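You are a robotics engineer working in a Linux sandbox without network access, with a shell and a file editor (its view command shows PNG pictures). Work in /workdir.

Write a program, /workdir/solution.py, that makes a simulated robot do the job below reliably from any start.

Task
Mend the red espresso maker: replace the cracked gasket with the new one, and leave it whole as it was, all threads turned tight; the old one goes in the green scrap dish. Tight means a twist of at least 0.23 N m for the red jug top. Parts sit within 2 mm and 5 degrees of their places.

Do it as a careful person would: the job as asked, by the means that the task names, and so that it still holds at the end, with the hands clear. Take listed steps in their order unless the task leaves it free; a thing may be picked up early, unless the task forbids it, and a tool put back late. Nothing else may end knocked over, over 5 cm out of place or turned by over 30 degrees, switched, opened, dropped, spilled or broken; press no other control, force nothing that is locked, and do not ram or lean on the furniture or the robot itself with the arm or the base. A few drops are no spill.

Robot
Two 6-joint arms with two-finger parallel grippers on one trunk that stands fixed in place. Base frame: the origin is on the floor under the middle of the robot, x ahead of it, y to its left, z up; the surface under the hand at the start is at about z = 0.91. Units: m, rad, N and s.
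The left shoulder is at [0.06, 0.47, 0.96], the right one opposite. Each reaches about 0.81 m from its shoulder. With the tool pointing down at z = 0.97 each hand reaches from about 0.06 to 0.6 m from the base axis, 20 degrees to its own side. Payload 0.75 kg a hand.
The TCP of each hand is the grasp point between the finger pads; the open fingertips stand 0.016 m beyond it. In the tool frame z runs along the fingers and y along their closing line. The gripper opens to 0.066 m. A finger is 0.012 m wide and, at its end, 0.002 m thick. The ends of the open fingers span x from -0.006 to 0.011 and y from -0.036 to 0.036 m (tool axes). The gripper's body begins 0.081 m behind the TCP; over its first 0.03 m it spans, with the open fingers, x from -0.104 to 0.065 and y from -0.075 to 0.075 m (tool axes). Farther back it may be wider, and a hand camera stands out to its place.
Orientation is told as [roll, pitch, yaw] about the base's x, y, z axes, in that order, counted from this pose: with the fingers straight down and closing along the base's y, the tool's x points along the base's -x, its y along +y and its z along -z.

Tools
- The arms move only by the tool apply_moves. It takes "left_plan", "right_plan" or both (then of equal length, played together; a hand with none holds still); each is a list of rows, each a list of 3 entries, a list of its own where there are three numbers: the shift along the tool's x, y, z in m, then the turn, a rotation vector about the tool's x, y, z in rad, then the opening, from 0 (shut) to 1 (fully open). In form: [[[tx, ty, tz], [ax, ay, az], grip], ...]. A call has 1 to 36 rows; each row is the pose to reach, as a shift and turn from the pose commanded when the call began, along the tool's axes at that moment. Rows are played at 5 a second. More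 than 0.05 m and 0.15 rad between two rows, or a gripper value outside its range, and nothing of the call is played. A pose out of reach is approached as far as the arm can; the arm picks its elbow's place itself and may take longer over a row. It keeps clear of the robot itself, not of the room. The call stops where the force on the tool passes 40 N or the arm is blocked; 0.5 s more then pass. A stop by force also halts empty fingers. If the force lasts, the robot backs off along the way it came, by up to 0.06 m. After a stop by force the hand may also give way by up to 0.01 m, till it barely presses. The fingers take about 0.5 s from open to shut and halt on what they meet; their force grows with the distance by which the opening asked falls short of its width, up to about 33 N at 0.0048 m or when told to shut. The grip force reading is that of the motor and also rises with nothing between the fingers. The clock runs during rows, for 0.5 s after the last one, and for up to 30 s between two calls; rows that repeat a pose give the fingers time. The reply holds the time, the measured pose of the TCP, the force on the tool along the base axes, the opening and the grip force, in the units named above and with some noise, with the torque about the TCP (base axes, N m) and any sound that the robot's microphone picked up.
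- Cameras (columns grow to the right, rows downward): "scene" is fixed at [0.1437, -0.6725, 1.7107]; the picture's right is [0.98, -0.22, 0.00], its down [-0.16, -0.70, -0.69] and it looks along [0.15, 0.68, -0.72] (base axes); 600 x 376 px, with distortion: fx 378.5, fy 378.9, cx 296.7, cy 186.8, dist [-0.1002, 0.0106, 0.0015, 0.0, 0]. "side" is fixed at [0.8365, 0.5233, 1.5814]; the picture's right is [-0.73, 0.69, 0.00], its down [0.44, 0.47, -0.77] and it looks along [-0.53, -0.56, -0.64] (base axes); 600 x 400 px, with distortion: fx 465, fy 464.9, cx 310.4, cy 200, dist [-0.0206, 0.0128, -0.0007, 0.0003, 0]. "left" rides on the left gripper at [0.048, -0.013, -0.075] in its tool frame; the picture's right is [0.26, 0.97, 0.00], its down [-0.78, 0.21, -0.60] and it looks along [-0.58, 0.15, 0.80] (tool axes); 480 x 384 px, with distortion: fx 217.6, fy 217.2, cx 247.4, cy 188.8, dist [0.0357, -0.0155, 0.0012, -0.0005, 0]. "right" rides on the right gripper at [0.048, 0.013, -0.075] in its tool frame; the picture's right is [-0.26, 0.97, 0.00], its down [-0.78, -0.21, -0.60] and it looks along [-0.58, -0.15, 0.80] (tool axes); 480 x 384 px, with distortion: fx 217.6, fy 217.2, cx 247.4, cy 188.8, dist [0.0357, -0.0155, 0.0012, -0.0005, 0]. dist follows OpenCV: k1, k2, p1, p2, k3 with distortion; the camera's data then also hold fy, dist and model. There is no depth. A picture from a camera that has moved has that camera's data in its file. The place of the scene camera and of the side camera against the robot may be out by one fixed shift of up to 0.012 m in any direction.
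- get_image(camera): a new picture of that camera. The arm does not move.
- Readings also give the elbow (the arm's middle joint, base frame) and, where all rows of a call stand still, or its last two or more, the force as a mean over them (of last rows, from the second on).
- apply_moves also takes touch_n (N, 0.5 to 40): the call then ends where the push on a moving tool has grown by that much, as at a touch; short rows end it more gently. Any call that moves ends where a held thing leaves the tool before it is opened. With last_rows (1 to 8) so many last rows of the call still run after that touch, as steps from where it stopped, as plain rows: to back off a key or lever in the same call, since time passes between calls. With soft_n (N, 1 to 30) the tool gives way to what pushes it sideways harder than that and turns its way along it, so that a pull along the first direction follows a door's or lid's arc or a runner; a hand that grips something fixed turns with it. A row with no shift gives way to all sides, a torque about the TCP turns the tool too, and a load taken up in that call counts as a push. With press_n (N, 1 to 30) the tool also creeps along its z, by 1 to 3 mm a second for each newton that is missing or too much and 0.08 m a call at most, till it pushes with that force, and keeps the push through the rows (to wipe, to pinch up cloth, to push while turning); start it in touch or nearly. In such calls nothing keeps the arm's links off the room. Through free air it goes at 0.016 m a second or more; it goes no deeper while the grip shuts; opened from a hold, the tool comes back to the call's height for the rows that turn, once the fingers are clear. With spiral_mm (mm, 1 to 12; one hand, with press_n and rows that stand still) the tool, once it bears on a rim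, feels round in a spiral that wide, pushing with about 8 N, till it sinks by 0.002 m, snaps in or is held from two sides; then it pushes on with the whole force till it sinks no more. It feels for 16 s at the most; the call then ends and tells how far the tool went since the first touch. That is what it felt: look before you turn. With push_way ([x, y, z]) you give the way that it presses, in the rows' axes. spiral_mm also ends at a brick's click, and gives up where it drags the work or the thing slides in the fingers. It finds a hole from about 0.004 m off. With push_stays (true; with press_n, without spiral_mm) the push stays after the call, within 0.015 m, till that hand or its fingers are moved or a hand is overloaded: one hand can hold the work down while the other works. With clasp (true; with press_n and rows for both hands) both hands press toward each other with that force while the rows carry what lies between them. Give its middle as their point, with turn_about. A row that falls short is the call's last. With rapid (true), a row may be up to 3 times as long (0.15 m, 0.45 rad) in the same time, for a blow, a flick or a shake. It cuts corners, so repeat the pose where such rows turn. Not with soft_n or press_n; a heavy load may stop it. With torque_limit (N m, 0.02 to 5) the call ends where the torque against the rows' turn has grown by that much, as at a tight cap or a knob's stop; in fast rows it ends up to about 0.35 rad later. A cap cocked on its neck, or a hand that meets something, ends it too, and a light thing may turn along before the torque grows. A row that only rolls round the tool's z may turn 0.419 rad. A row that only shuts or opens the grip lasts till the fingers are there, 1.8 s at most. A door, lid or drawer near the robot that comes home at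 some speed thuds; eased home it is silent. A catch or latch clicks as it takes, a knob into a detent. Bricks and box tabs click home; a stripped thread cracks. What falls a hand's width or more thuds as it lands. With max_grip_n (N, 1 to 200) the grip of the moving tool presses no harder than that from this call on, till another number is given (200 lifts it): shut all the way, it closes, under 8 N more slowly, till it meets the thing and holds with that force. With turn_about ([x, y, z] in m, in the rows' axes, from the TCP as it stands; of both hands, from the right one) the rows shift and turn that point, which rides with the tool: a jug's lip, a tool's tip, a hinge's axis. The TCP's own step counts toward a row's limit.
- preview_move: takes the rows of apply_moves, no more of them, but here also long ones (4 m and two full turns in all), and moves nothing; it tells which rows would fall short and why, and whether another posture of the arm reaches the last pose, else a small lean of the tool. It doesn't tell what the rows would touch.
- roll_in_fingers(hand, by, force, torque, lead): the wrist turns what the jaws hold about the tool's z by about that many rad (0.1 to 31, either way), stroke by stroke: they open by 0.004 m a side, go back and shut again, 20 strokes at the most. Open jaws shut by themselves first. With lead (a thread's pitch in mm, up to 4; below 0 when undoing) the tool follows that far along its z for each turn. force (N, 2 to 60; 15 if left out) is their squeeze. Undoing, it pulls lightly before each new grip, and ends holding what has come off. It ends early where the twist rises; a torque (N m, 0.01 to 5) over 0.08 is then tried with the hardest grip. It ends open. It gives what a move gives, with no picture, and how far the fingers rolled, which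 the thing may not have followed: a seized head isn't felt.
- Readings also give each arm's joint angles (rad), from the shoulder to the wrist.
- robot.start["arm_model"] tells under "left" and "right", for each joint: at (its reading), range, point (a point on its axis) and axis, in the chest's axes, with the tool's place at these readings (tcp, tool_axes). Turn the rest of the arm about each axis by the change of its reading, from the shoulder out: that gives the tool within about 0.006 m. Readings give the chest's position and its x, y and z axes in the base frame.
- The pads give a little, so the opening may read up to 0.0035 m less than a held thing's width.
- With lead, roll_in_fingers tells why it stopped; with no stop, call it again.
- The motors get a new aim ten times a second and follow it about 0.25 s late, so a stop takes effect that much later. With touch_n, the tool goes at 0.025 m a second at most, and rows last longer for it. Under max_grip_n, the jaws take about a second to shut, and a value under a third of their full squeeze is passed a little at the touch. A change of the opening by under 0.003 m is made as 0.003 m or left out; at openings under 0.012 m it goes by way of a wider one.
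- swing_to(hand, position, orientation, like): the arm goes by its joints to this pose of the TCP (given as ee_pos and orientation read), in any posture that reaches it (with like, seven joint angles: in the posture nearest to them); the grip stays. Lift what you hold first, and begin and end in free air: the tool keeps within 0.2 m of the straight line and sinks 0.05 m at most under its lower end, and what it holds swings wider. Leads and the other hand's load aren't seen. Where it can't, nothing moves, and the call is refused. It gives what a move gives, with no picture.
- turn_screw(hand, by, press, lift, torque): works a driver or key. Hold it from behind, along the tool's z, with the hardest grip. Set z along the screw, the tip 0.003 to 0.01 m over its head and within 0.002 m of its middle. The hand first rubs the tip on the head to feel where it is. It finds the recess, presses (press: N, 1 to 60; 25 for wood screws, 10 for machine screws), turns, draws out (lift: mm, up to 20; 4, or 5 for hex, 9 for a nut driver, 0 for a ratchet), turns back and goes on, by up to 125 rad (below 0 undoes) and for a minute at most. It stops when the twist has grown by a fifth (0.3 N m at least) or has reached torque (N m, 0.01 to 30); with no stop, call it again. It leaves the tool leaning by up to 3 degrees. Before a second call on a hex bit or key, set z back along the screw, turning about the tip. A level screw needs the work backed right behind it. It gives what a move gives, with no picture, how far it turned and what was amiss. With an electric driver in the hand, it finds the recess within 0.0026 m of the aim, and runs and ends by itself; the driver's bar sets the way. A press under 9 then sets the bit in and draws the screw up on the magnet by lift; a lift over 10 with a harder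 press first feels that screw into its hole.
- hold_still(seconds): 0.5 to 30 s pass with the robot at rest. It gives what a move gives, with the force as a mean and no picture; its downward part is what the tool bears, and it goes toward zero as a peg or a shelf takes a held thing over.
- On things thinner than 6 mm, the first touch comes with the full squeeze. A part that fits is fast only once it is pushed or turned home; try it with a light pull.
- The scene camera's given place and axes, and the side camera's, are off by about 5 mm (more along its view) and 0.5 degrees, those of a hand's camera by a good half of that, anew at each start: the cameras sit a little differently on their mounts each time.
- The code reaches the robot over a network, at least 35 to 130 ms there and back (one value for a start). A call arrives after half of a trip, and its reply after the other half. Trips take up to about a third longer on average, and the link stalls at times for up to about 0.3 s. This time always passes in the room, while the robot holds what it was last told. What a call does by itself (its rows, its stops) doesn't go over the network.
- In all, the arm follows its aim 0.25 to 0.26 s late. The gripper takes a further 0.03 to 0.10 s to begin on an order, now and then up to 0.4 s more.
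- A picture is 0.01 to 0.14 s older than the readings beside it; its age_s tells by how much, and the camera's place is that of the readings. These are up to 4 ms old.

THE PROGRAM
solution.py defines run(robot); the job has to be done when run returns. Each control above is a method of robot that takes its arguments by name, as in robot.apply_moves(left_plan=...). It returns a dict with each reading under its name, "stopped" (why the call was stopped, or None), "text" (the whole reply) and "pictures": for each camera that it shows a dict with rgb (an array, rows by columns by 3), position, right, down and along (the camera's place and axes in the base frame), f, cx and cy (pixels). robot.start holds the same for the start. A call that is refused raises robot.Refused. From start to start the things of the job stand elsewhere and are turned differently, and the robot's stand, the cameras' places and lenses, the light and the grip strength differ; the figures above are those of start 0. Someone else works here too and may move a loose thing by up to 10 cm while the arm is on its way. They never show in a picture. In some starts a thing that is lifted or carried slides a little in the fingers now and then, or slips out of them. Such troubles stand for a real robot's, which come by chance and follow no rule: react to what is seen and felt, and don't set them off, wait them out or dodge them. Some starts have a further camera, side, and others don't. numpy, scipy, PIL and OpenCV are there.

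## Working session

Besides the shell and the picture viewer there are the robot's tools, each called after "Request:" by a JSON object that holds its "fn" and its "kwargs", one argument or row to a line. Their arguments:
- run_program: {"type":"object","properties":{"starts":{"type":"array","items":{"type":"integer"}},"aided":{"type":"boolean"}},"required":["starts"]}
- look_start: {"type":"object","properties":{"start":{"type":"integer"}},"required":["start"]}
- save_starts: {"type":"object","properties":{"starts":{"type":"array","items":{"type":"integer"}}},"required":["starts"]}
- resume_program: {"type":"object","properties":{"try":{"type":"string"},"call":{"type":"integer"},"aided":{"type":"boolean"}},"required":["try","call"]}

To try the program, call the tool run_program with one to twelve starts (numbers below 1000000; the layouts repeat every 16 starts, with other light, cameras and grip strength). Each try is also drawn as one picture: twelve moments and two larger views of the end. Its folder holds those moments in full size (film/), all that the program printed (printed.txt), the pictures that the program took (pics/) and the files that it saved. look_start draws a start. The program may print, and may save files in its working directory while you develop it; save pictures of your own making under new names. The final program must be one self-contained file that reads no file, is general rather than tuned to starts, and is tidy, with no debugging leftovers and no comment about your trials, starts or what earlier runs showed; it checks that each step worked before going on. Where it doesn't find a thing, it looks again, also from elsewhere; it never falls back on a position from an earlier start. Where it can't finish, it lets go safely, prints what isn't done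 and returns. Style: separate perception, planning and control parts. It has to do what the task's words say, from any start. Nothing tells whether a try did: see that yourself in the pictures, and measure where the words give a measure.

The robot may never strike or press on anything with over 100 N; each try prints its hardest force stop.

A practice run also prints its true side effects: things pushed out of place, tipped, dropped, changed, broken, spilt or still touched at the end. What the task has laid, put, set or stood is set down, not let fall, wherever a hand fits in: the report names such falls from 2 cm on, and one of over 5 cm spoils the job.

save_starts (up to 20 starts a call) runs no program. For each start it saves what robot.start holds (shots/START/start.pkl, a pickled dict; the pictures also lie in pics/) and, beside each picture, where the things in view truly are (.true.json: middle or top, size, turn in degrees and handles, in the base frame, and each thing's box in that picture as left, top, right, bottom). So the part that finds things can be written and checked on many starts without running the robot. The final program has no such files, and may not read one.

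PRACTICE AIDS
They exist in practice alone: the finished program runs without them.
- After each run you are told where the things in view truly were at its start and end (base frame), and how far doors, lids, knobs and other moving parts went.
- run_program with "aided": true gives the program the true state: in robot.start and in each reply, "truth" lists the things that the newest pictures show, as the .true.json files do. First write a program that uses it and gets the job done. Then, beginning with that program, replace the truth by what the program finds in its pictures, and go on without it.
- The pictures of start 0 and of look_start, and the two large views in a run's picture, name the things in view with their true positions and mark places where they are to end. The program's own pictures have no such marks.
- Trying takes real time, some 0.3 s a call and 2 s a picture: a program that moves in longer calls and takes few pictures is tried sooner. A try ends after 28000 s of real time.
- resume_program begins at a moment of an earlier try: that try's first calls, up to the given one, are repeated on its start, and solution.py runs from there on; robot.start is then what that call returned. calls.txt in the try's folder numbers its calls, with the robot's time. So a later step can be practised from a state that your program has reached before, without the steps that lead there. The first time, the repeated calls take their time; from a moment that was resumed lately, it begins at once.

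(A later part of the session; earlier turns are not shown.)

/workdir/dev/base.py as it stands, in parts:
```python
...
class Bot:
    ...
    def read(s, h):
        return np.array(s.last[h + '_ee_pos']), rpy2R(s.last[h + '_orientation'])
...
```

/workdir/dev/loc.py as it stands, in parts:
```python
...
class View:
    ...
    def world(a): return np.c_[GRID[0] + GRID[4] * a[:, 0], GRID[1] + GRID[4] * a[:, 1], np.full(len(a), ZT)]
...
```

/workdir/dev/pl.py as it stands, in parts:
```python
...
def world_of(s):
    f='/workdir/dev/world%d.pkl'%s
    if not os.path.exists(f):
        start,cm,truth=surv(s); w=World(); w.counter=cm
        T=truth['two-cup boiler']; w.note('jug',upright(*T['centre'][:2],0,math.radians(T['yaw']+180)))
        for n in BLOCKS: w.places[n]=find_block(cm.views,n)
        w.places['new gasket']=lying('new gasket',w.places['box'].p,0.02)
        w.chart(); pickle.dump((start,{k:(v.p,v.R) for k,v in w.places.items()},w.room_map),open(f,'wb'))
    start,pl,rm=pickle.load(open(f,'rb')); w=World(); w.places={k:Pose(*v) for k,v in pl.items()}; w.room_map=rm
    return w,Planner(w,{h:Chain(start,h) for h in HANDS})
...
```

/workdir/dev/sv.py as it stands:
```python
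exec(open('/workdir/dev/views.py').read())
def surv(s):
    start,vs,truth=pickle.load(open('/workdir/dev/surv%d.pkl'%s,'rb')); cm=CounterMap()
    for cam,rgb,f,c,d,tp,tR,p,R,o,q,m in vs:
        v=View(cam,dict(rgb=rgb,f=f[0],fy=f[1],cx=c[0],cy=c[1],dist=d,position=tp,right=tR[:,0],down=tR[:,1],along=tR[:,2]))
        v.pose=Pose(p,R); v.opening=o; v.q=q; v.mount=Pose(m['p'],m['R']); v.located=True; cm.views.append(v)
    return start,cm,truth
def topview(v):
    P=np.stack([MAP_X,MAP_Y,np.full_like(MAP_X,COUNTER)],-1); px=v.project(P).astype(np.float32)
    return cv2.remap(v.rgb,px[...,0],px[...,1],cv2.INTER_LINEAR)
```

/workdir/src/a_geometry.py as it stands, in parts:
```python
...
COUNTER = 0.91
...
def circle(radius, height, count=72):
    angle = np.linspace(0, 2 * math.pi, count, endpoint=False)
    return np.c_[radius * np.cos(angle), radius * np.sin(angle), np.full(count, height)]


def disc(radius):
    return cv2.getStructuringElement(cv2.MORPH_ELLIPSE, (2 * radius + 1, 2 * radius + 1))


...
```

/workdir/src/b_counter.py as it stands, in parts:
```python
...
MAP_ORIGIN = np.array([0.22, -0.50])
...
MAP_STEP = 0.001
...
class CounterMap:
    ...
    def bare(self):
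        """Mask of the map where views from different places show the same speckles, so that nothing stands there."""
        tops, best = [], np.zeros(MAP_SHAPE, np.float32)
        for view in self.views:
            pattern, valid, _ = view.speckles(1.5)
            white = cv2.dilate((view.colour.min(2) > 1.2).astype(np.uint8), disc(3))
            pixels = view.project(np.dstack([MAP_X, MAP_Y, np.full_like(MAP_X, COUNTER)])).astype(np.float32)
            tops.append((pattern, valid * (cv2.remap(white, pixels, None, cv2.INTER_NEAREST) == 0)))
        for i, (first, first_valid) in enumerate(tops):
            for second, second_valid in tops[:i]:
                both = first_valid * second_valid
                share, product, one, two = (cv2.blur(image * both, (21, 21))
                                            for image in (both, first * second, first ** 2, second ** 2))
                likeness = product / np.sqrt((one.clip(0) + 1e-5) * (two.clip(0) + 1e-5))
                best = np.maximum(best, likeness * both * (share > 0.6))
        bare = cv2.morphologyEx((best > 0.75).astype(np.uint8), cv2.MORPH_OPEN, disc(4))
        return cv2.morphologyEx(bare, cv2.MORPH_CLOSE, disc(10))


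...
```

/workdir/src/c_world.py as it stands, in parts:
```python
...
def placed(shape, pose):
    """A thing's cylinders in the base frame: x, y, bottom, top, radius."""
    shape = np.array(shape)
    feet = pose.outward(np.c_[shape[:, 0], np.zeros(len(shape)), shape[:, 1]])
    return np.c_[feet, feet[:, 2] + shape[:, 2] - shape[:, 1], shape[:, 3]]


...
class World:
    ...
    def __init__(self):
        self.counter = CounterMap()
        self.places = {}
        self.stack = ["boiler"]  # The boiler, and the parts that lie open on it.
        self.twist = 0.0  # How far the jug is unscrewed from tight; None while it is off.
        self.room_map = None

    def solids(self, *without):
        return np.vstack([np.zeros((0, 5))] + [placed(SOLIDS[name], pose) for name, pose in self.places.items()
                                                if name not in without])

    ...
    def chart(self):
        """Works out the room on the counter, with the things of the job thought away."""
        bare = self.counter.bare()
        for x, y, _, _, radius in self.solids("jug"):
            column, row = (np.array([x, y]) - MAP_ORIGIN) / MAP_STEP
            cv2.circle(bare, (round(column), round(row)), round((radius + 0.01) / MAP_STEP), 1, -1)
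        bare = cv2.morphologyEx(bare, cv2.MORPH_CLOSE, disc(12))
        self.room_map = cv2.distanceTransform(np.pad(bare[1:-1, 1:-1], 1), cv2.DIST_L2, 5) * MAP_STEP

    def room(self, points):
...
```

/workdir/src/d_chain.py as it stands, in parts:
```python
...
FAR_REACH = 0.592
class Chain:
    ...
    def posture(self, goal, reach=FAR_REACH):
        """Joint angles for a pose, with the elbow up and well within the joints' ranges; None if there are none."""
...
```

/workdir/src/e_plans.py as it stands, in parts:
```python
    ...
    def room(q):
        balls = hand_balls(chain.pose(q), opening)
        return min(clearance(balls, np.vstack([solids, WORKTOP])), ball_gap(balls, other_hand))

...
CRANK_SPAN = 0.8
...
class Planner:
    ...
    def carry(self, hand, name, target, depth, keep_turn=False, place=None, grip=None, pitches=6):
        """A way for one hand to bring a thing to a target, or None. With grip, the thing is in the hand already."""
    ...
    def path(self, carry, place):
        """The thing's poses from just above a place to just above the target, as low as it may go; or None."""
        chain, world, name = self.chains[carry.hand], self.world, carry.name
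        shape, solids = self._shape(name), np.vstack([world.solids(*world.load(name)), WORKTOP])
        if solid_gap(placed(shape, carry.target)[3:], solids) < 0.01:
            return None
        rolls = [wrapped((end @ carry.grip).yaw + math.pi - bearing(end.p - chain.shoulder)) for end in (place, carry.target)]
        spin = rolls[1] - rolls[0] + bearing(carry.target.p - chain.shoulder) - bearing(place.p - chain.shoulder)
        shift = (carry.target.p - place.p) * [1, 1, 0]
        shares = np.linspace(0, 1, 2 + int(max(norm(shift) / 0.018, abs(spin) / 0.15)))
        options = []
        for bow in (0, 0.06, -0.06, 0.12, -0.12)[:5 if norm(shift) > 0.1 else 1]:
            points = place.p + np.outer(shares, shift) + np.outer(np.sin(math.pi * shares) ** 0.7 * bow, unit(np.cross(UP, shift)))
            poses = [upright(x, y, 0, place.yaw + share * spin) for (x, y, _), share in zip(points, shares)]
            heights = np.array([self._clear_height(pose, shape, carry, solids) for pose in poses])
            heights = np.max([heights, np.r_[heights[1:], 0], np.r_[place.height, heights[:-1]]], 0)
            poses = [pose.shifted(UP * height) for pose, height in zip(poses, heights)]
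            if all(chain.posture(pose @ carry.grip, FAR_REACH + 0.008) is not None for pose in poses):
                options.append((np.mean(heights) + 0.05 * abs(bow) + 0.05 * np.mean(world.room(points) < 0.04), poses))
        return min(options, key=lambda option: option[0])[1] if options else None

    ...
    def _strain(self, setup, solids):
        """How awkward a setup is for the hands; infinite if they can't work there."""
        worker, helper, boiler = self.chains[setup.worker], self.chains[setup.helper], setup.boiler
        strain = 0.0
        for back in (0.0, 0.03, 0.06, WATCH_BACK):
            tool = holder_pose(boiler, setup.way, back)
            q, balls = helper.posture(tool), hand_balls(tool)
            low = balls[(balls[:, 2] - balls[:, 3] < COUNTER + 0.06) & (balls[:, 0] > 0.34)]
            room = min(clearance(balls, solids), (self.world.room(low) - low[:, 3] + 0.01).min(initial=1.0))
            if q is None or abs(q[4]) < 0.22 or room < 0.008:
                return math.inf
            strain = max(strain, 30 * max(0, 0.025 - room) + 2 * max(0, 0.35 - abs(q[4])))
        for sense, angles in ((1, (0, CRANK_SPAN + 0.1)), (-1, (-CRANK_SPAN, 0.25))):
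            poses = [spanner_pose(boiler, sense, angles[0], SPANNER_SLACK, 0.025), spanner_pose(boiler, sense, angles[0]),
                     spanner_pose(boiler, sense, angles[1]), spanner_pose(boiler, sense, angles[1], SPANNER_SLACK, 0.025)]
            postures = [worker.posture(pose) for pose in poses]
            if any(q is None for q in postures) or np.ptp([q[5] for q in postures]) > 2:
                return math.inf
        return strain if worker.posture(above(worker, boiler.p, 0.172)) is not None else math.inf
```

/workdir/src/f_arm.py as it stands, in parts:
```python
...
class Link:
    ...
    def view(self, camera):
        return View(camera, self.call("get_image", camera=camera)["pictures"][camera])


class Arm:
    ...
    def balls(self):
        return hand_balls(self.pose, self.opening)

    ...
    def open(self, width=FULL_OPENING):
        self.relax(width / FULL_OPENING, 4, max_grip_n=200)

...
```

```bash
cd /workdir; python3 - <<'E'
p='src/c_world.py'; s=open(p).read()
a=s.index('        bare = self.counter.bare()'); b=s.index('        self.room_map = cv2')
s=s[:a]+'''        bare = self.counter.bare()
        extent = cv2.fillConvexPoly(np.zeros_like(bare), cv2.convexHull(cv2.findNonZero(cv2.erode(bare, disc(8)))), 1)
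        for x, y, _, _, radius in self.solids("jug"):
            column, row = (np.array([x, y]) - MAP_ORIGIN) / MAP_STEP
            cv2.circle(bare, (round(column), round(row)), round((radius + 0.022) / MAP_STEP), 1, -1)
        bare = cv2.morphologyEx(bare, cv2.MORPH_CLOSE, disc(12)) & cv2.dilate(extent, disc(5))
'''+s[b:]
open(p,'w').write(s)
p='src/e_plans.py'; s=open(p).read()
s=s.replace("< COUNTER + 0.06) &","< COUNTER + 0.045) &").replace("(-CRANK_SPAN, 0.25)","(-CRANK_SPAN, 0.15)")
open(p,'w').write(s)
E
rm dev/world*.pkl; python3 dev/pl.py 0 1 2 3 4 5 6 7 8 9 10 11 12 13 14 15
```

```text
0 left move 0 turn -28 way 48 strain 0.40 0.0s
    jug: NONE | jug: l pitch 0.00 to (0.350,0.285) top 79 0.0s | plate: l pitch 0.12 to (0.365,0.405) top 79 0.0s | old gasket: l pitch 0.12 to (0.486,0.308) top 79 0.0s | new gasket: l pitch 0.41 to (0.379,0.115) top 79 0.0s | plate: l pitch 0.12 to (0.379,0.115) top 79 0.0s | jug: l pitch 0.00 to (0.379,0.115) top 79 0.0s | jug: NONE
1 left move 17 turn -63 way 114 strain 0.34 0.1s
    jug: NONE | jug: l pitch 0.00 to (0.335,0.255) top 79 0.0s | plate: l pitch 0.12 to (0.305,0.090) top 79 0.0s | old gasket: l pitch 0.12 to (0.435,0.401) top 79 0.0s | new gasket: l pitch 0.11 to (0.380,0.135) top 79 0.0s | plate: l pitch 0.12 to (0.380,0.135) top 79 0.0s | jug: l pitch 0.00 to (0.380,0.135) top 79 0.0s | jug: NONE
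2 left move 0 turn -42 way 54 strain 0.17 0.0s
    jug: NONE | jug: l pitch 0.00 to (0.305,0.105) top 79 0.0s | plate: l pitch 0.12 to (0.290,0.255) top 79 0.0s | old gasket: l pitch 0.12 to (0.363,0.350) top 79 0.0s | new gasket: l pitch 0.27 to (0.358,0.191) top 79 0.0s | plate: l pitch 0.12 to (0.358,0.191) top 79 0.0s | jug: l pitch 0.00 to (0.358,0.191) top 79 0.0s | jug: NONE
3 left move 151 turn -47 way 60 strain 0.42 0.1s
    jug: NONE | jug: l pitch 0.00 to (0.410,0.180) top 79 0.0s | plate: l pitch 0.12 to (0.320,0.360) top 79 0.0s | old gasket: l pitch 0.12 to (0.459,0.332) top 79 0.0s | new gasket: l pitch 0.12 to (0.335,0.255) top 79 0.0s | plate: l pitch 0.12 to (0.335,0.255) top 79 0.0s | jug: l pitch 0.00 to (0.335,0.255) top 79 0.0s | jug: NONE
4 left move 21 turn -74 way 84 strain 0.16 0.0s
    jug: NONE | jug: l pitch 0.00 to (0.320,0.105) top 79 0.0s | plate: l pitch 0.12 to (0.320,0.465) top 79 0.0s | old gasket: l pitch 0.12 to (0.393,0.353) top 79 0.0s | new gasket: l pitch 0.11 to (0.335,0.210) top 79 0.0s | plate: l pitch 0.12 to (0.335,0.210) top 79 0.0s | jug: l pitch 0.00 to (0.335,0.210) top 79 0.0s | jug: NONE
5 right move 131 turn -136 way -18 strain 0.00 0.0s
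    jug: NONE | jug: r pitch 0.00 to (0.305,-0.180) top 79 0.0s | plate: r pitch 0.11 to (0.470,-0.330) top 79 0.0s | old gasket: l pitch 0.26 to (0.459,0.182) top 79 0.0s | new gasket: r pitch 0.12 to (0.305,-0.075) top 79 0.0s | plate: r pitch 0.11 to (0.305,-0.075) top 79 0.0s | jug: r pitch 0.00 to (0.305,-0.075) top 79 0.0s | jug: NONE
6 left move 28 turn -12 way 54 strain 0.32 0.0s
    jug: NONE | jug: l pitch 0.00 to (0.470,0.315) top 79 0.0s | plate: l pitch 0.12 to (0.470,0.450) top 79 0.0s | old gasket: l pitch 0.12 to (0.342,0.380) top 79 0.0s | new gasket: l pitch 0.12 to (0.320,0.210) top 79 0.0s | plate: l pitch 0.12 to (0.320,0.210) top 79 0.0s | jug: l pitch 0.00 to (0.320,0.210) top 79 0.0s | jug: NONE
7 left move 45 turn -34 way 78 strain 0.16 0.1s
    jug: NONE | jug: l pitch 0.00 to (0.395,0.330) top 79 0.0s | plate: l pitch 0.12 to (0.365,0.105) top 79 0.0s | old gasket: l pitch 0.12 to (0.561,0.320) top 79 0.0s | new gasket: l pitch 0.41 to (0.380,0.195) top 79 0.0s | plate: l pitch 0.12 to (0.380,0.195) top 79 0.0s | jug: l pitch 0.00 to (0.380,0.195) top 79 0.0s | jug: NONE
8 left move 0 turn -39 way 48 strain 0.04 0.0s
    jug: NONE | jug: l pitch 0.00 to (0.335,0.270) top 79 0.0s | plate: l pitch 0.12 to (0.320,0.405) top 79 0.0s | old gasket: l pitch 0.12 to (0.456,0.365) top 103 0.0s | new gasket: l pitch 0.27 to (0.347,0.155) top 79 0.0s | plate: l pitch 0.12 to (0.347,0.155) top 79 0.0s | jug: l pitch 0.00 to (0.347,0.155) top 79 0.0s | jug: NONE
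9 left move 23 turn 11 way 78 strain 0.09 0.0s
    jug: NONE | jug: l pitch 0.00 to (0.395,0.330) top 79 0.0s | plate: l pitch 0.12 to (0.350,0.135) top 79 0.0s | old gasket: l pitch 0.12 to (0.522,0.389) top 79 0.0s | new gasket: NONE | relay r pitch 0.12 to (0.395,0.000) 0.0s | new gasket: l pitch 0.12 to (0.380,0.225) top 79 0.0s | plate: l pitch 0.12 to (0.380,0.225) top 79 0.0s | jug: l pitch 0.00 to (0.380,0.225) top 79 0.0s | jug: NONE
10 left move 22 turn -117 way 42 strain 0.00 0.0s
    jug: NONE | jug: l pitch 0.00 to (0.305,0.240) top 79 0.0s | plate: l pitch 0.12 to (0.320,0.375) top 79 0.0s | old gasket: l pitch 0.12 to (0.456,0.254) top 79 0.0s | new gasket: l pitch 0.41 to (0.335,0.090) top 79 0.0s | plate: l pitch 0.12 to (0.335,0.090) top 79 0.0s | jug: l pitch 0.00 to (0.335,0.090) top 79 0.0s | jug: NONE
11 left move 273 turn -31 way 42 strain 0.00 0.0s
    jug: NONE | jug: l pitch 0.00 to (0.425,0.120) top 79 0.0s | plate: l pitch 0.12 to (0.335,0.390) top 79 0.0s | old gasket: l pitch 0.12 to (0.372,0.251) top 79 0.0s | new gasket: l pitch 0.12 to (0.320,0.120) top 79 0.0s | plate: l pitch 0.12 to (0.320,0.120) top 79 0.0s | jug: l pitch 0.00 to (0.320,0.120) top 79 0.0s | jug: NONE
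12 left move 287 turn -17 way 48 strain 0.01 0.1s
    jug: NONE | jug: l pitch 0.00 to (0.320,0.255) top 79 0.0s | plate: l pitch 0.12 to (0.425,0.165) top 79 0.0s | old gasket: l pitch 0.12 to (0.459,0.296) top 79 0.0s | new gasket: l pitch 0.11 to (0.335,0.135) top 79 0.0s | plate: l pitch 0.12 to (0.335,0.135) top 79 0.0s | jug: l pitch 0.00 to (0.335,0.135) top 79 0.0s | jug: NONE
13 left move 0 turn -52 way 42 strain 0.00 0.0s
    jug: NONE | jug: l pitch 0.00 to (0.320,0.225) top 79 0.0s | plate: l pitch 0.12 to (0.335,0.360) top 79 0.0s | old gasket: l pitch 0.12 to (0.462,0.239) top 79 0.0s | new gasket: NONE | relay r pitch 0.12 to (0.305,-0.075) 0.0s | new gasket: l pitch 0.27 to (0.325,0.117) top 79 0.0s | plate: l pitch 0.12 to (0.325,0.117) top 79 0.0s | jug: l pitch 0.00 to (0.325,0.117) top 79 0.0s | jug: NONE
14 left move 73 turn -59 way 54 strain 0.47 0.0s
    jug: NONE | jug: l pitch 0.00 to (0.350,0.315) top 79 0.0s | plate: l pitch 0.12 to (0.305,0.210) top 79 0.0s | old gasket: l pitch 0.12 to (0.504,0.404) top 79 0.0s | new gasket: l pitch 0.27 to (0.335,0.120) top 79 0.0s | plate: l pitch 0.12 to (0.335,0.120) top 79 0.0s | jug: l pitch 0.00 to (0.335,0.120) top 79 0.0s | jug: NONE
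15 left move 19 turn -2 way 78 strain 0.04 0.0s
    jug: NONE | jug: l pitch 0.00 to (0.320,0.240) top 79 0.0s | plate: l pitch 0.12 to (0.335,0.375) top 79 0.0s | old gasket: l pitch 0.12 to (0.450,0.284) top 79 0.0s | new gasket: NONE | relay r pitch 0.12 to (0.365,0.015) 0.0s | new gasket: l pitch 0.12 to (0.365,0.135) top 79 0.0s | plate: l pitch 0.12 to (0.365,0.135) top 79 0.0s | jug: l pitch 0.00 to (0.365,0.135) top 79 0.0s | jug: NONE
```

View /workdir/pics/m.png

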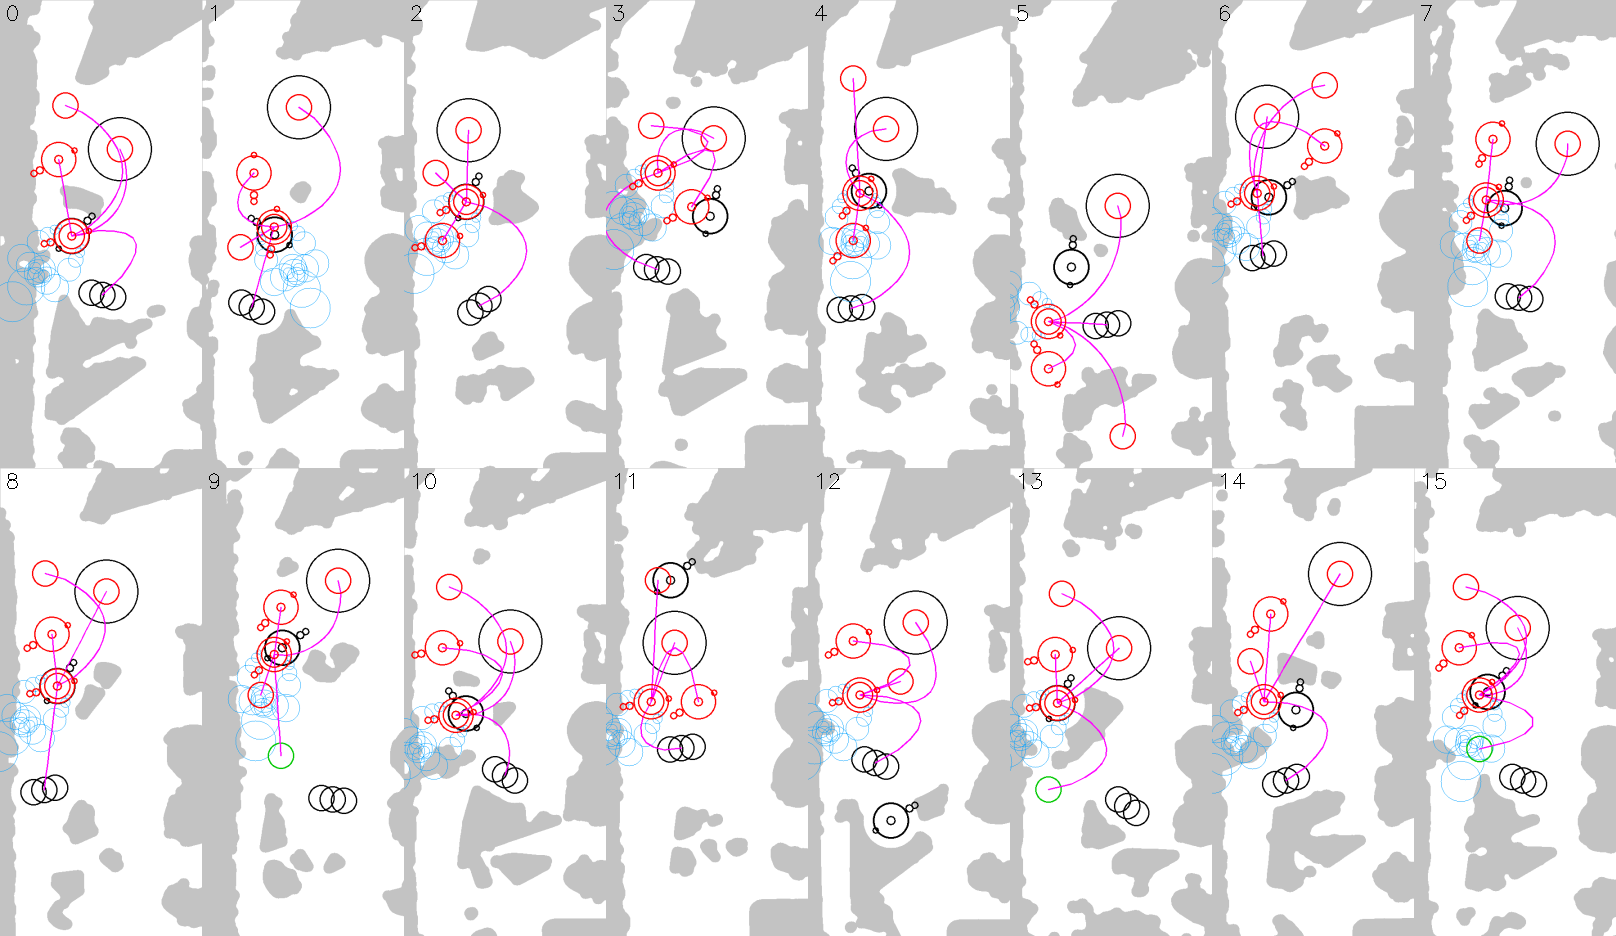

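```bash
cd /workdir; python3 - <<'E'
p='src/b_counter.py'; s=open(p).read()
s=s.replace("            white = cv2.dilate((view.colour.min(2) > 1.2).astype(np.uint8), disc(3))\n",
"""            grey = view.rgb.min(2).astype(np.uint8)
            white = cv2.dilate((grey > 1.22 * cv2.medianBlur(grey, 121)).astype(np.uint8), disc(2))
""")
open(p,'w').write(s)
p='src/c_world.py'; s=open(p).read()
s=s.replace("        self.room_map = None\n","        self.room_map = None\n        self.front = None  # The x of the counter's front edge.\n")
s=s.replace("        self.room_map = cv2.dist","        self.front = MAP_ORIGIN[0] + MAP_STEP * np.median(bare.argmax(1)[bare.any(1)])\n        self.room_map = cv2.dist")
open(p,'w').write(s)
p='src/e_plans.py'; s=open(p).read()
s=s.replace("placed(shape, carry.target)[3:]","placed(shape, carry.target)[3:5]")
s=s.replace("""            if all(chain.posture(pose @ carry.grip, FAR_REACH + 0.008) is not None for pose in poses):
                options.append((np.mean(heights) + 0.05 * abs(bow) + 0.05 * np.mean(world.room(points) < 0.04), poses))
""","""            overhangs = bow and points[1:-1, 0].min() < world.front + 0.05
            if not overhangs and all(chain.posture(pose @ carry.grip, FAR_REACH + 0.008) is not None for pose in poses):
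                options.append((heights.max() + 0.1 * abs(bow), poses))
""")
s=s.replace("(balls[:, 0] > 0.34)","(balls[:, 0] > self.world.front + 0.04)")
open(p,'w').write(s)
p='dev/pl.py'; s=open(p).read()
s=s.replace("w.room_map),open","(w.room_map,w.front)),open").replace("w.room_map=rm","w.room_map,w.front=rm")
open(p,'w').write(s)
E
rm dev/world*.pkl; python3 dev/pl.py 0 1 2 3 4 5 6 7 8 9 10 11 12 13 14 15 | sed 's/ 0\.[01]s//g; s/pitch //g; s/ gasket//g'
```

```text
Traceback (most recent call last):
  File "/workdir/dev/pl.py", line 19, in <module>
    w,P=world_of(s); home=w.places['boiler']; t=time.time(); st=P.setup(home); t1=time.time()-t
                                                                ~~~~~~~^^^^^^
  File "/workdir/src/e_plans.py", line 282, in setup
    raise Trouble("there is no place where both hands can work at the pot")
Trouble: there is no place where both hands can work at the pot
```

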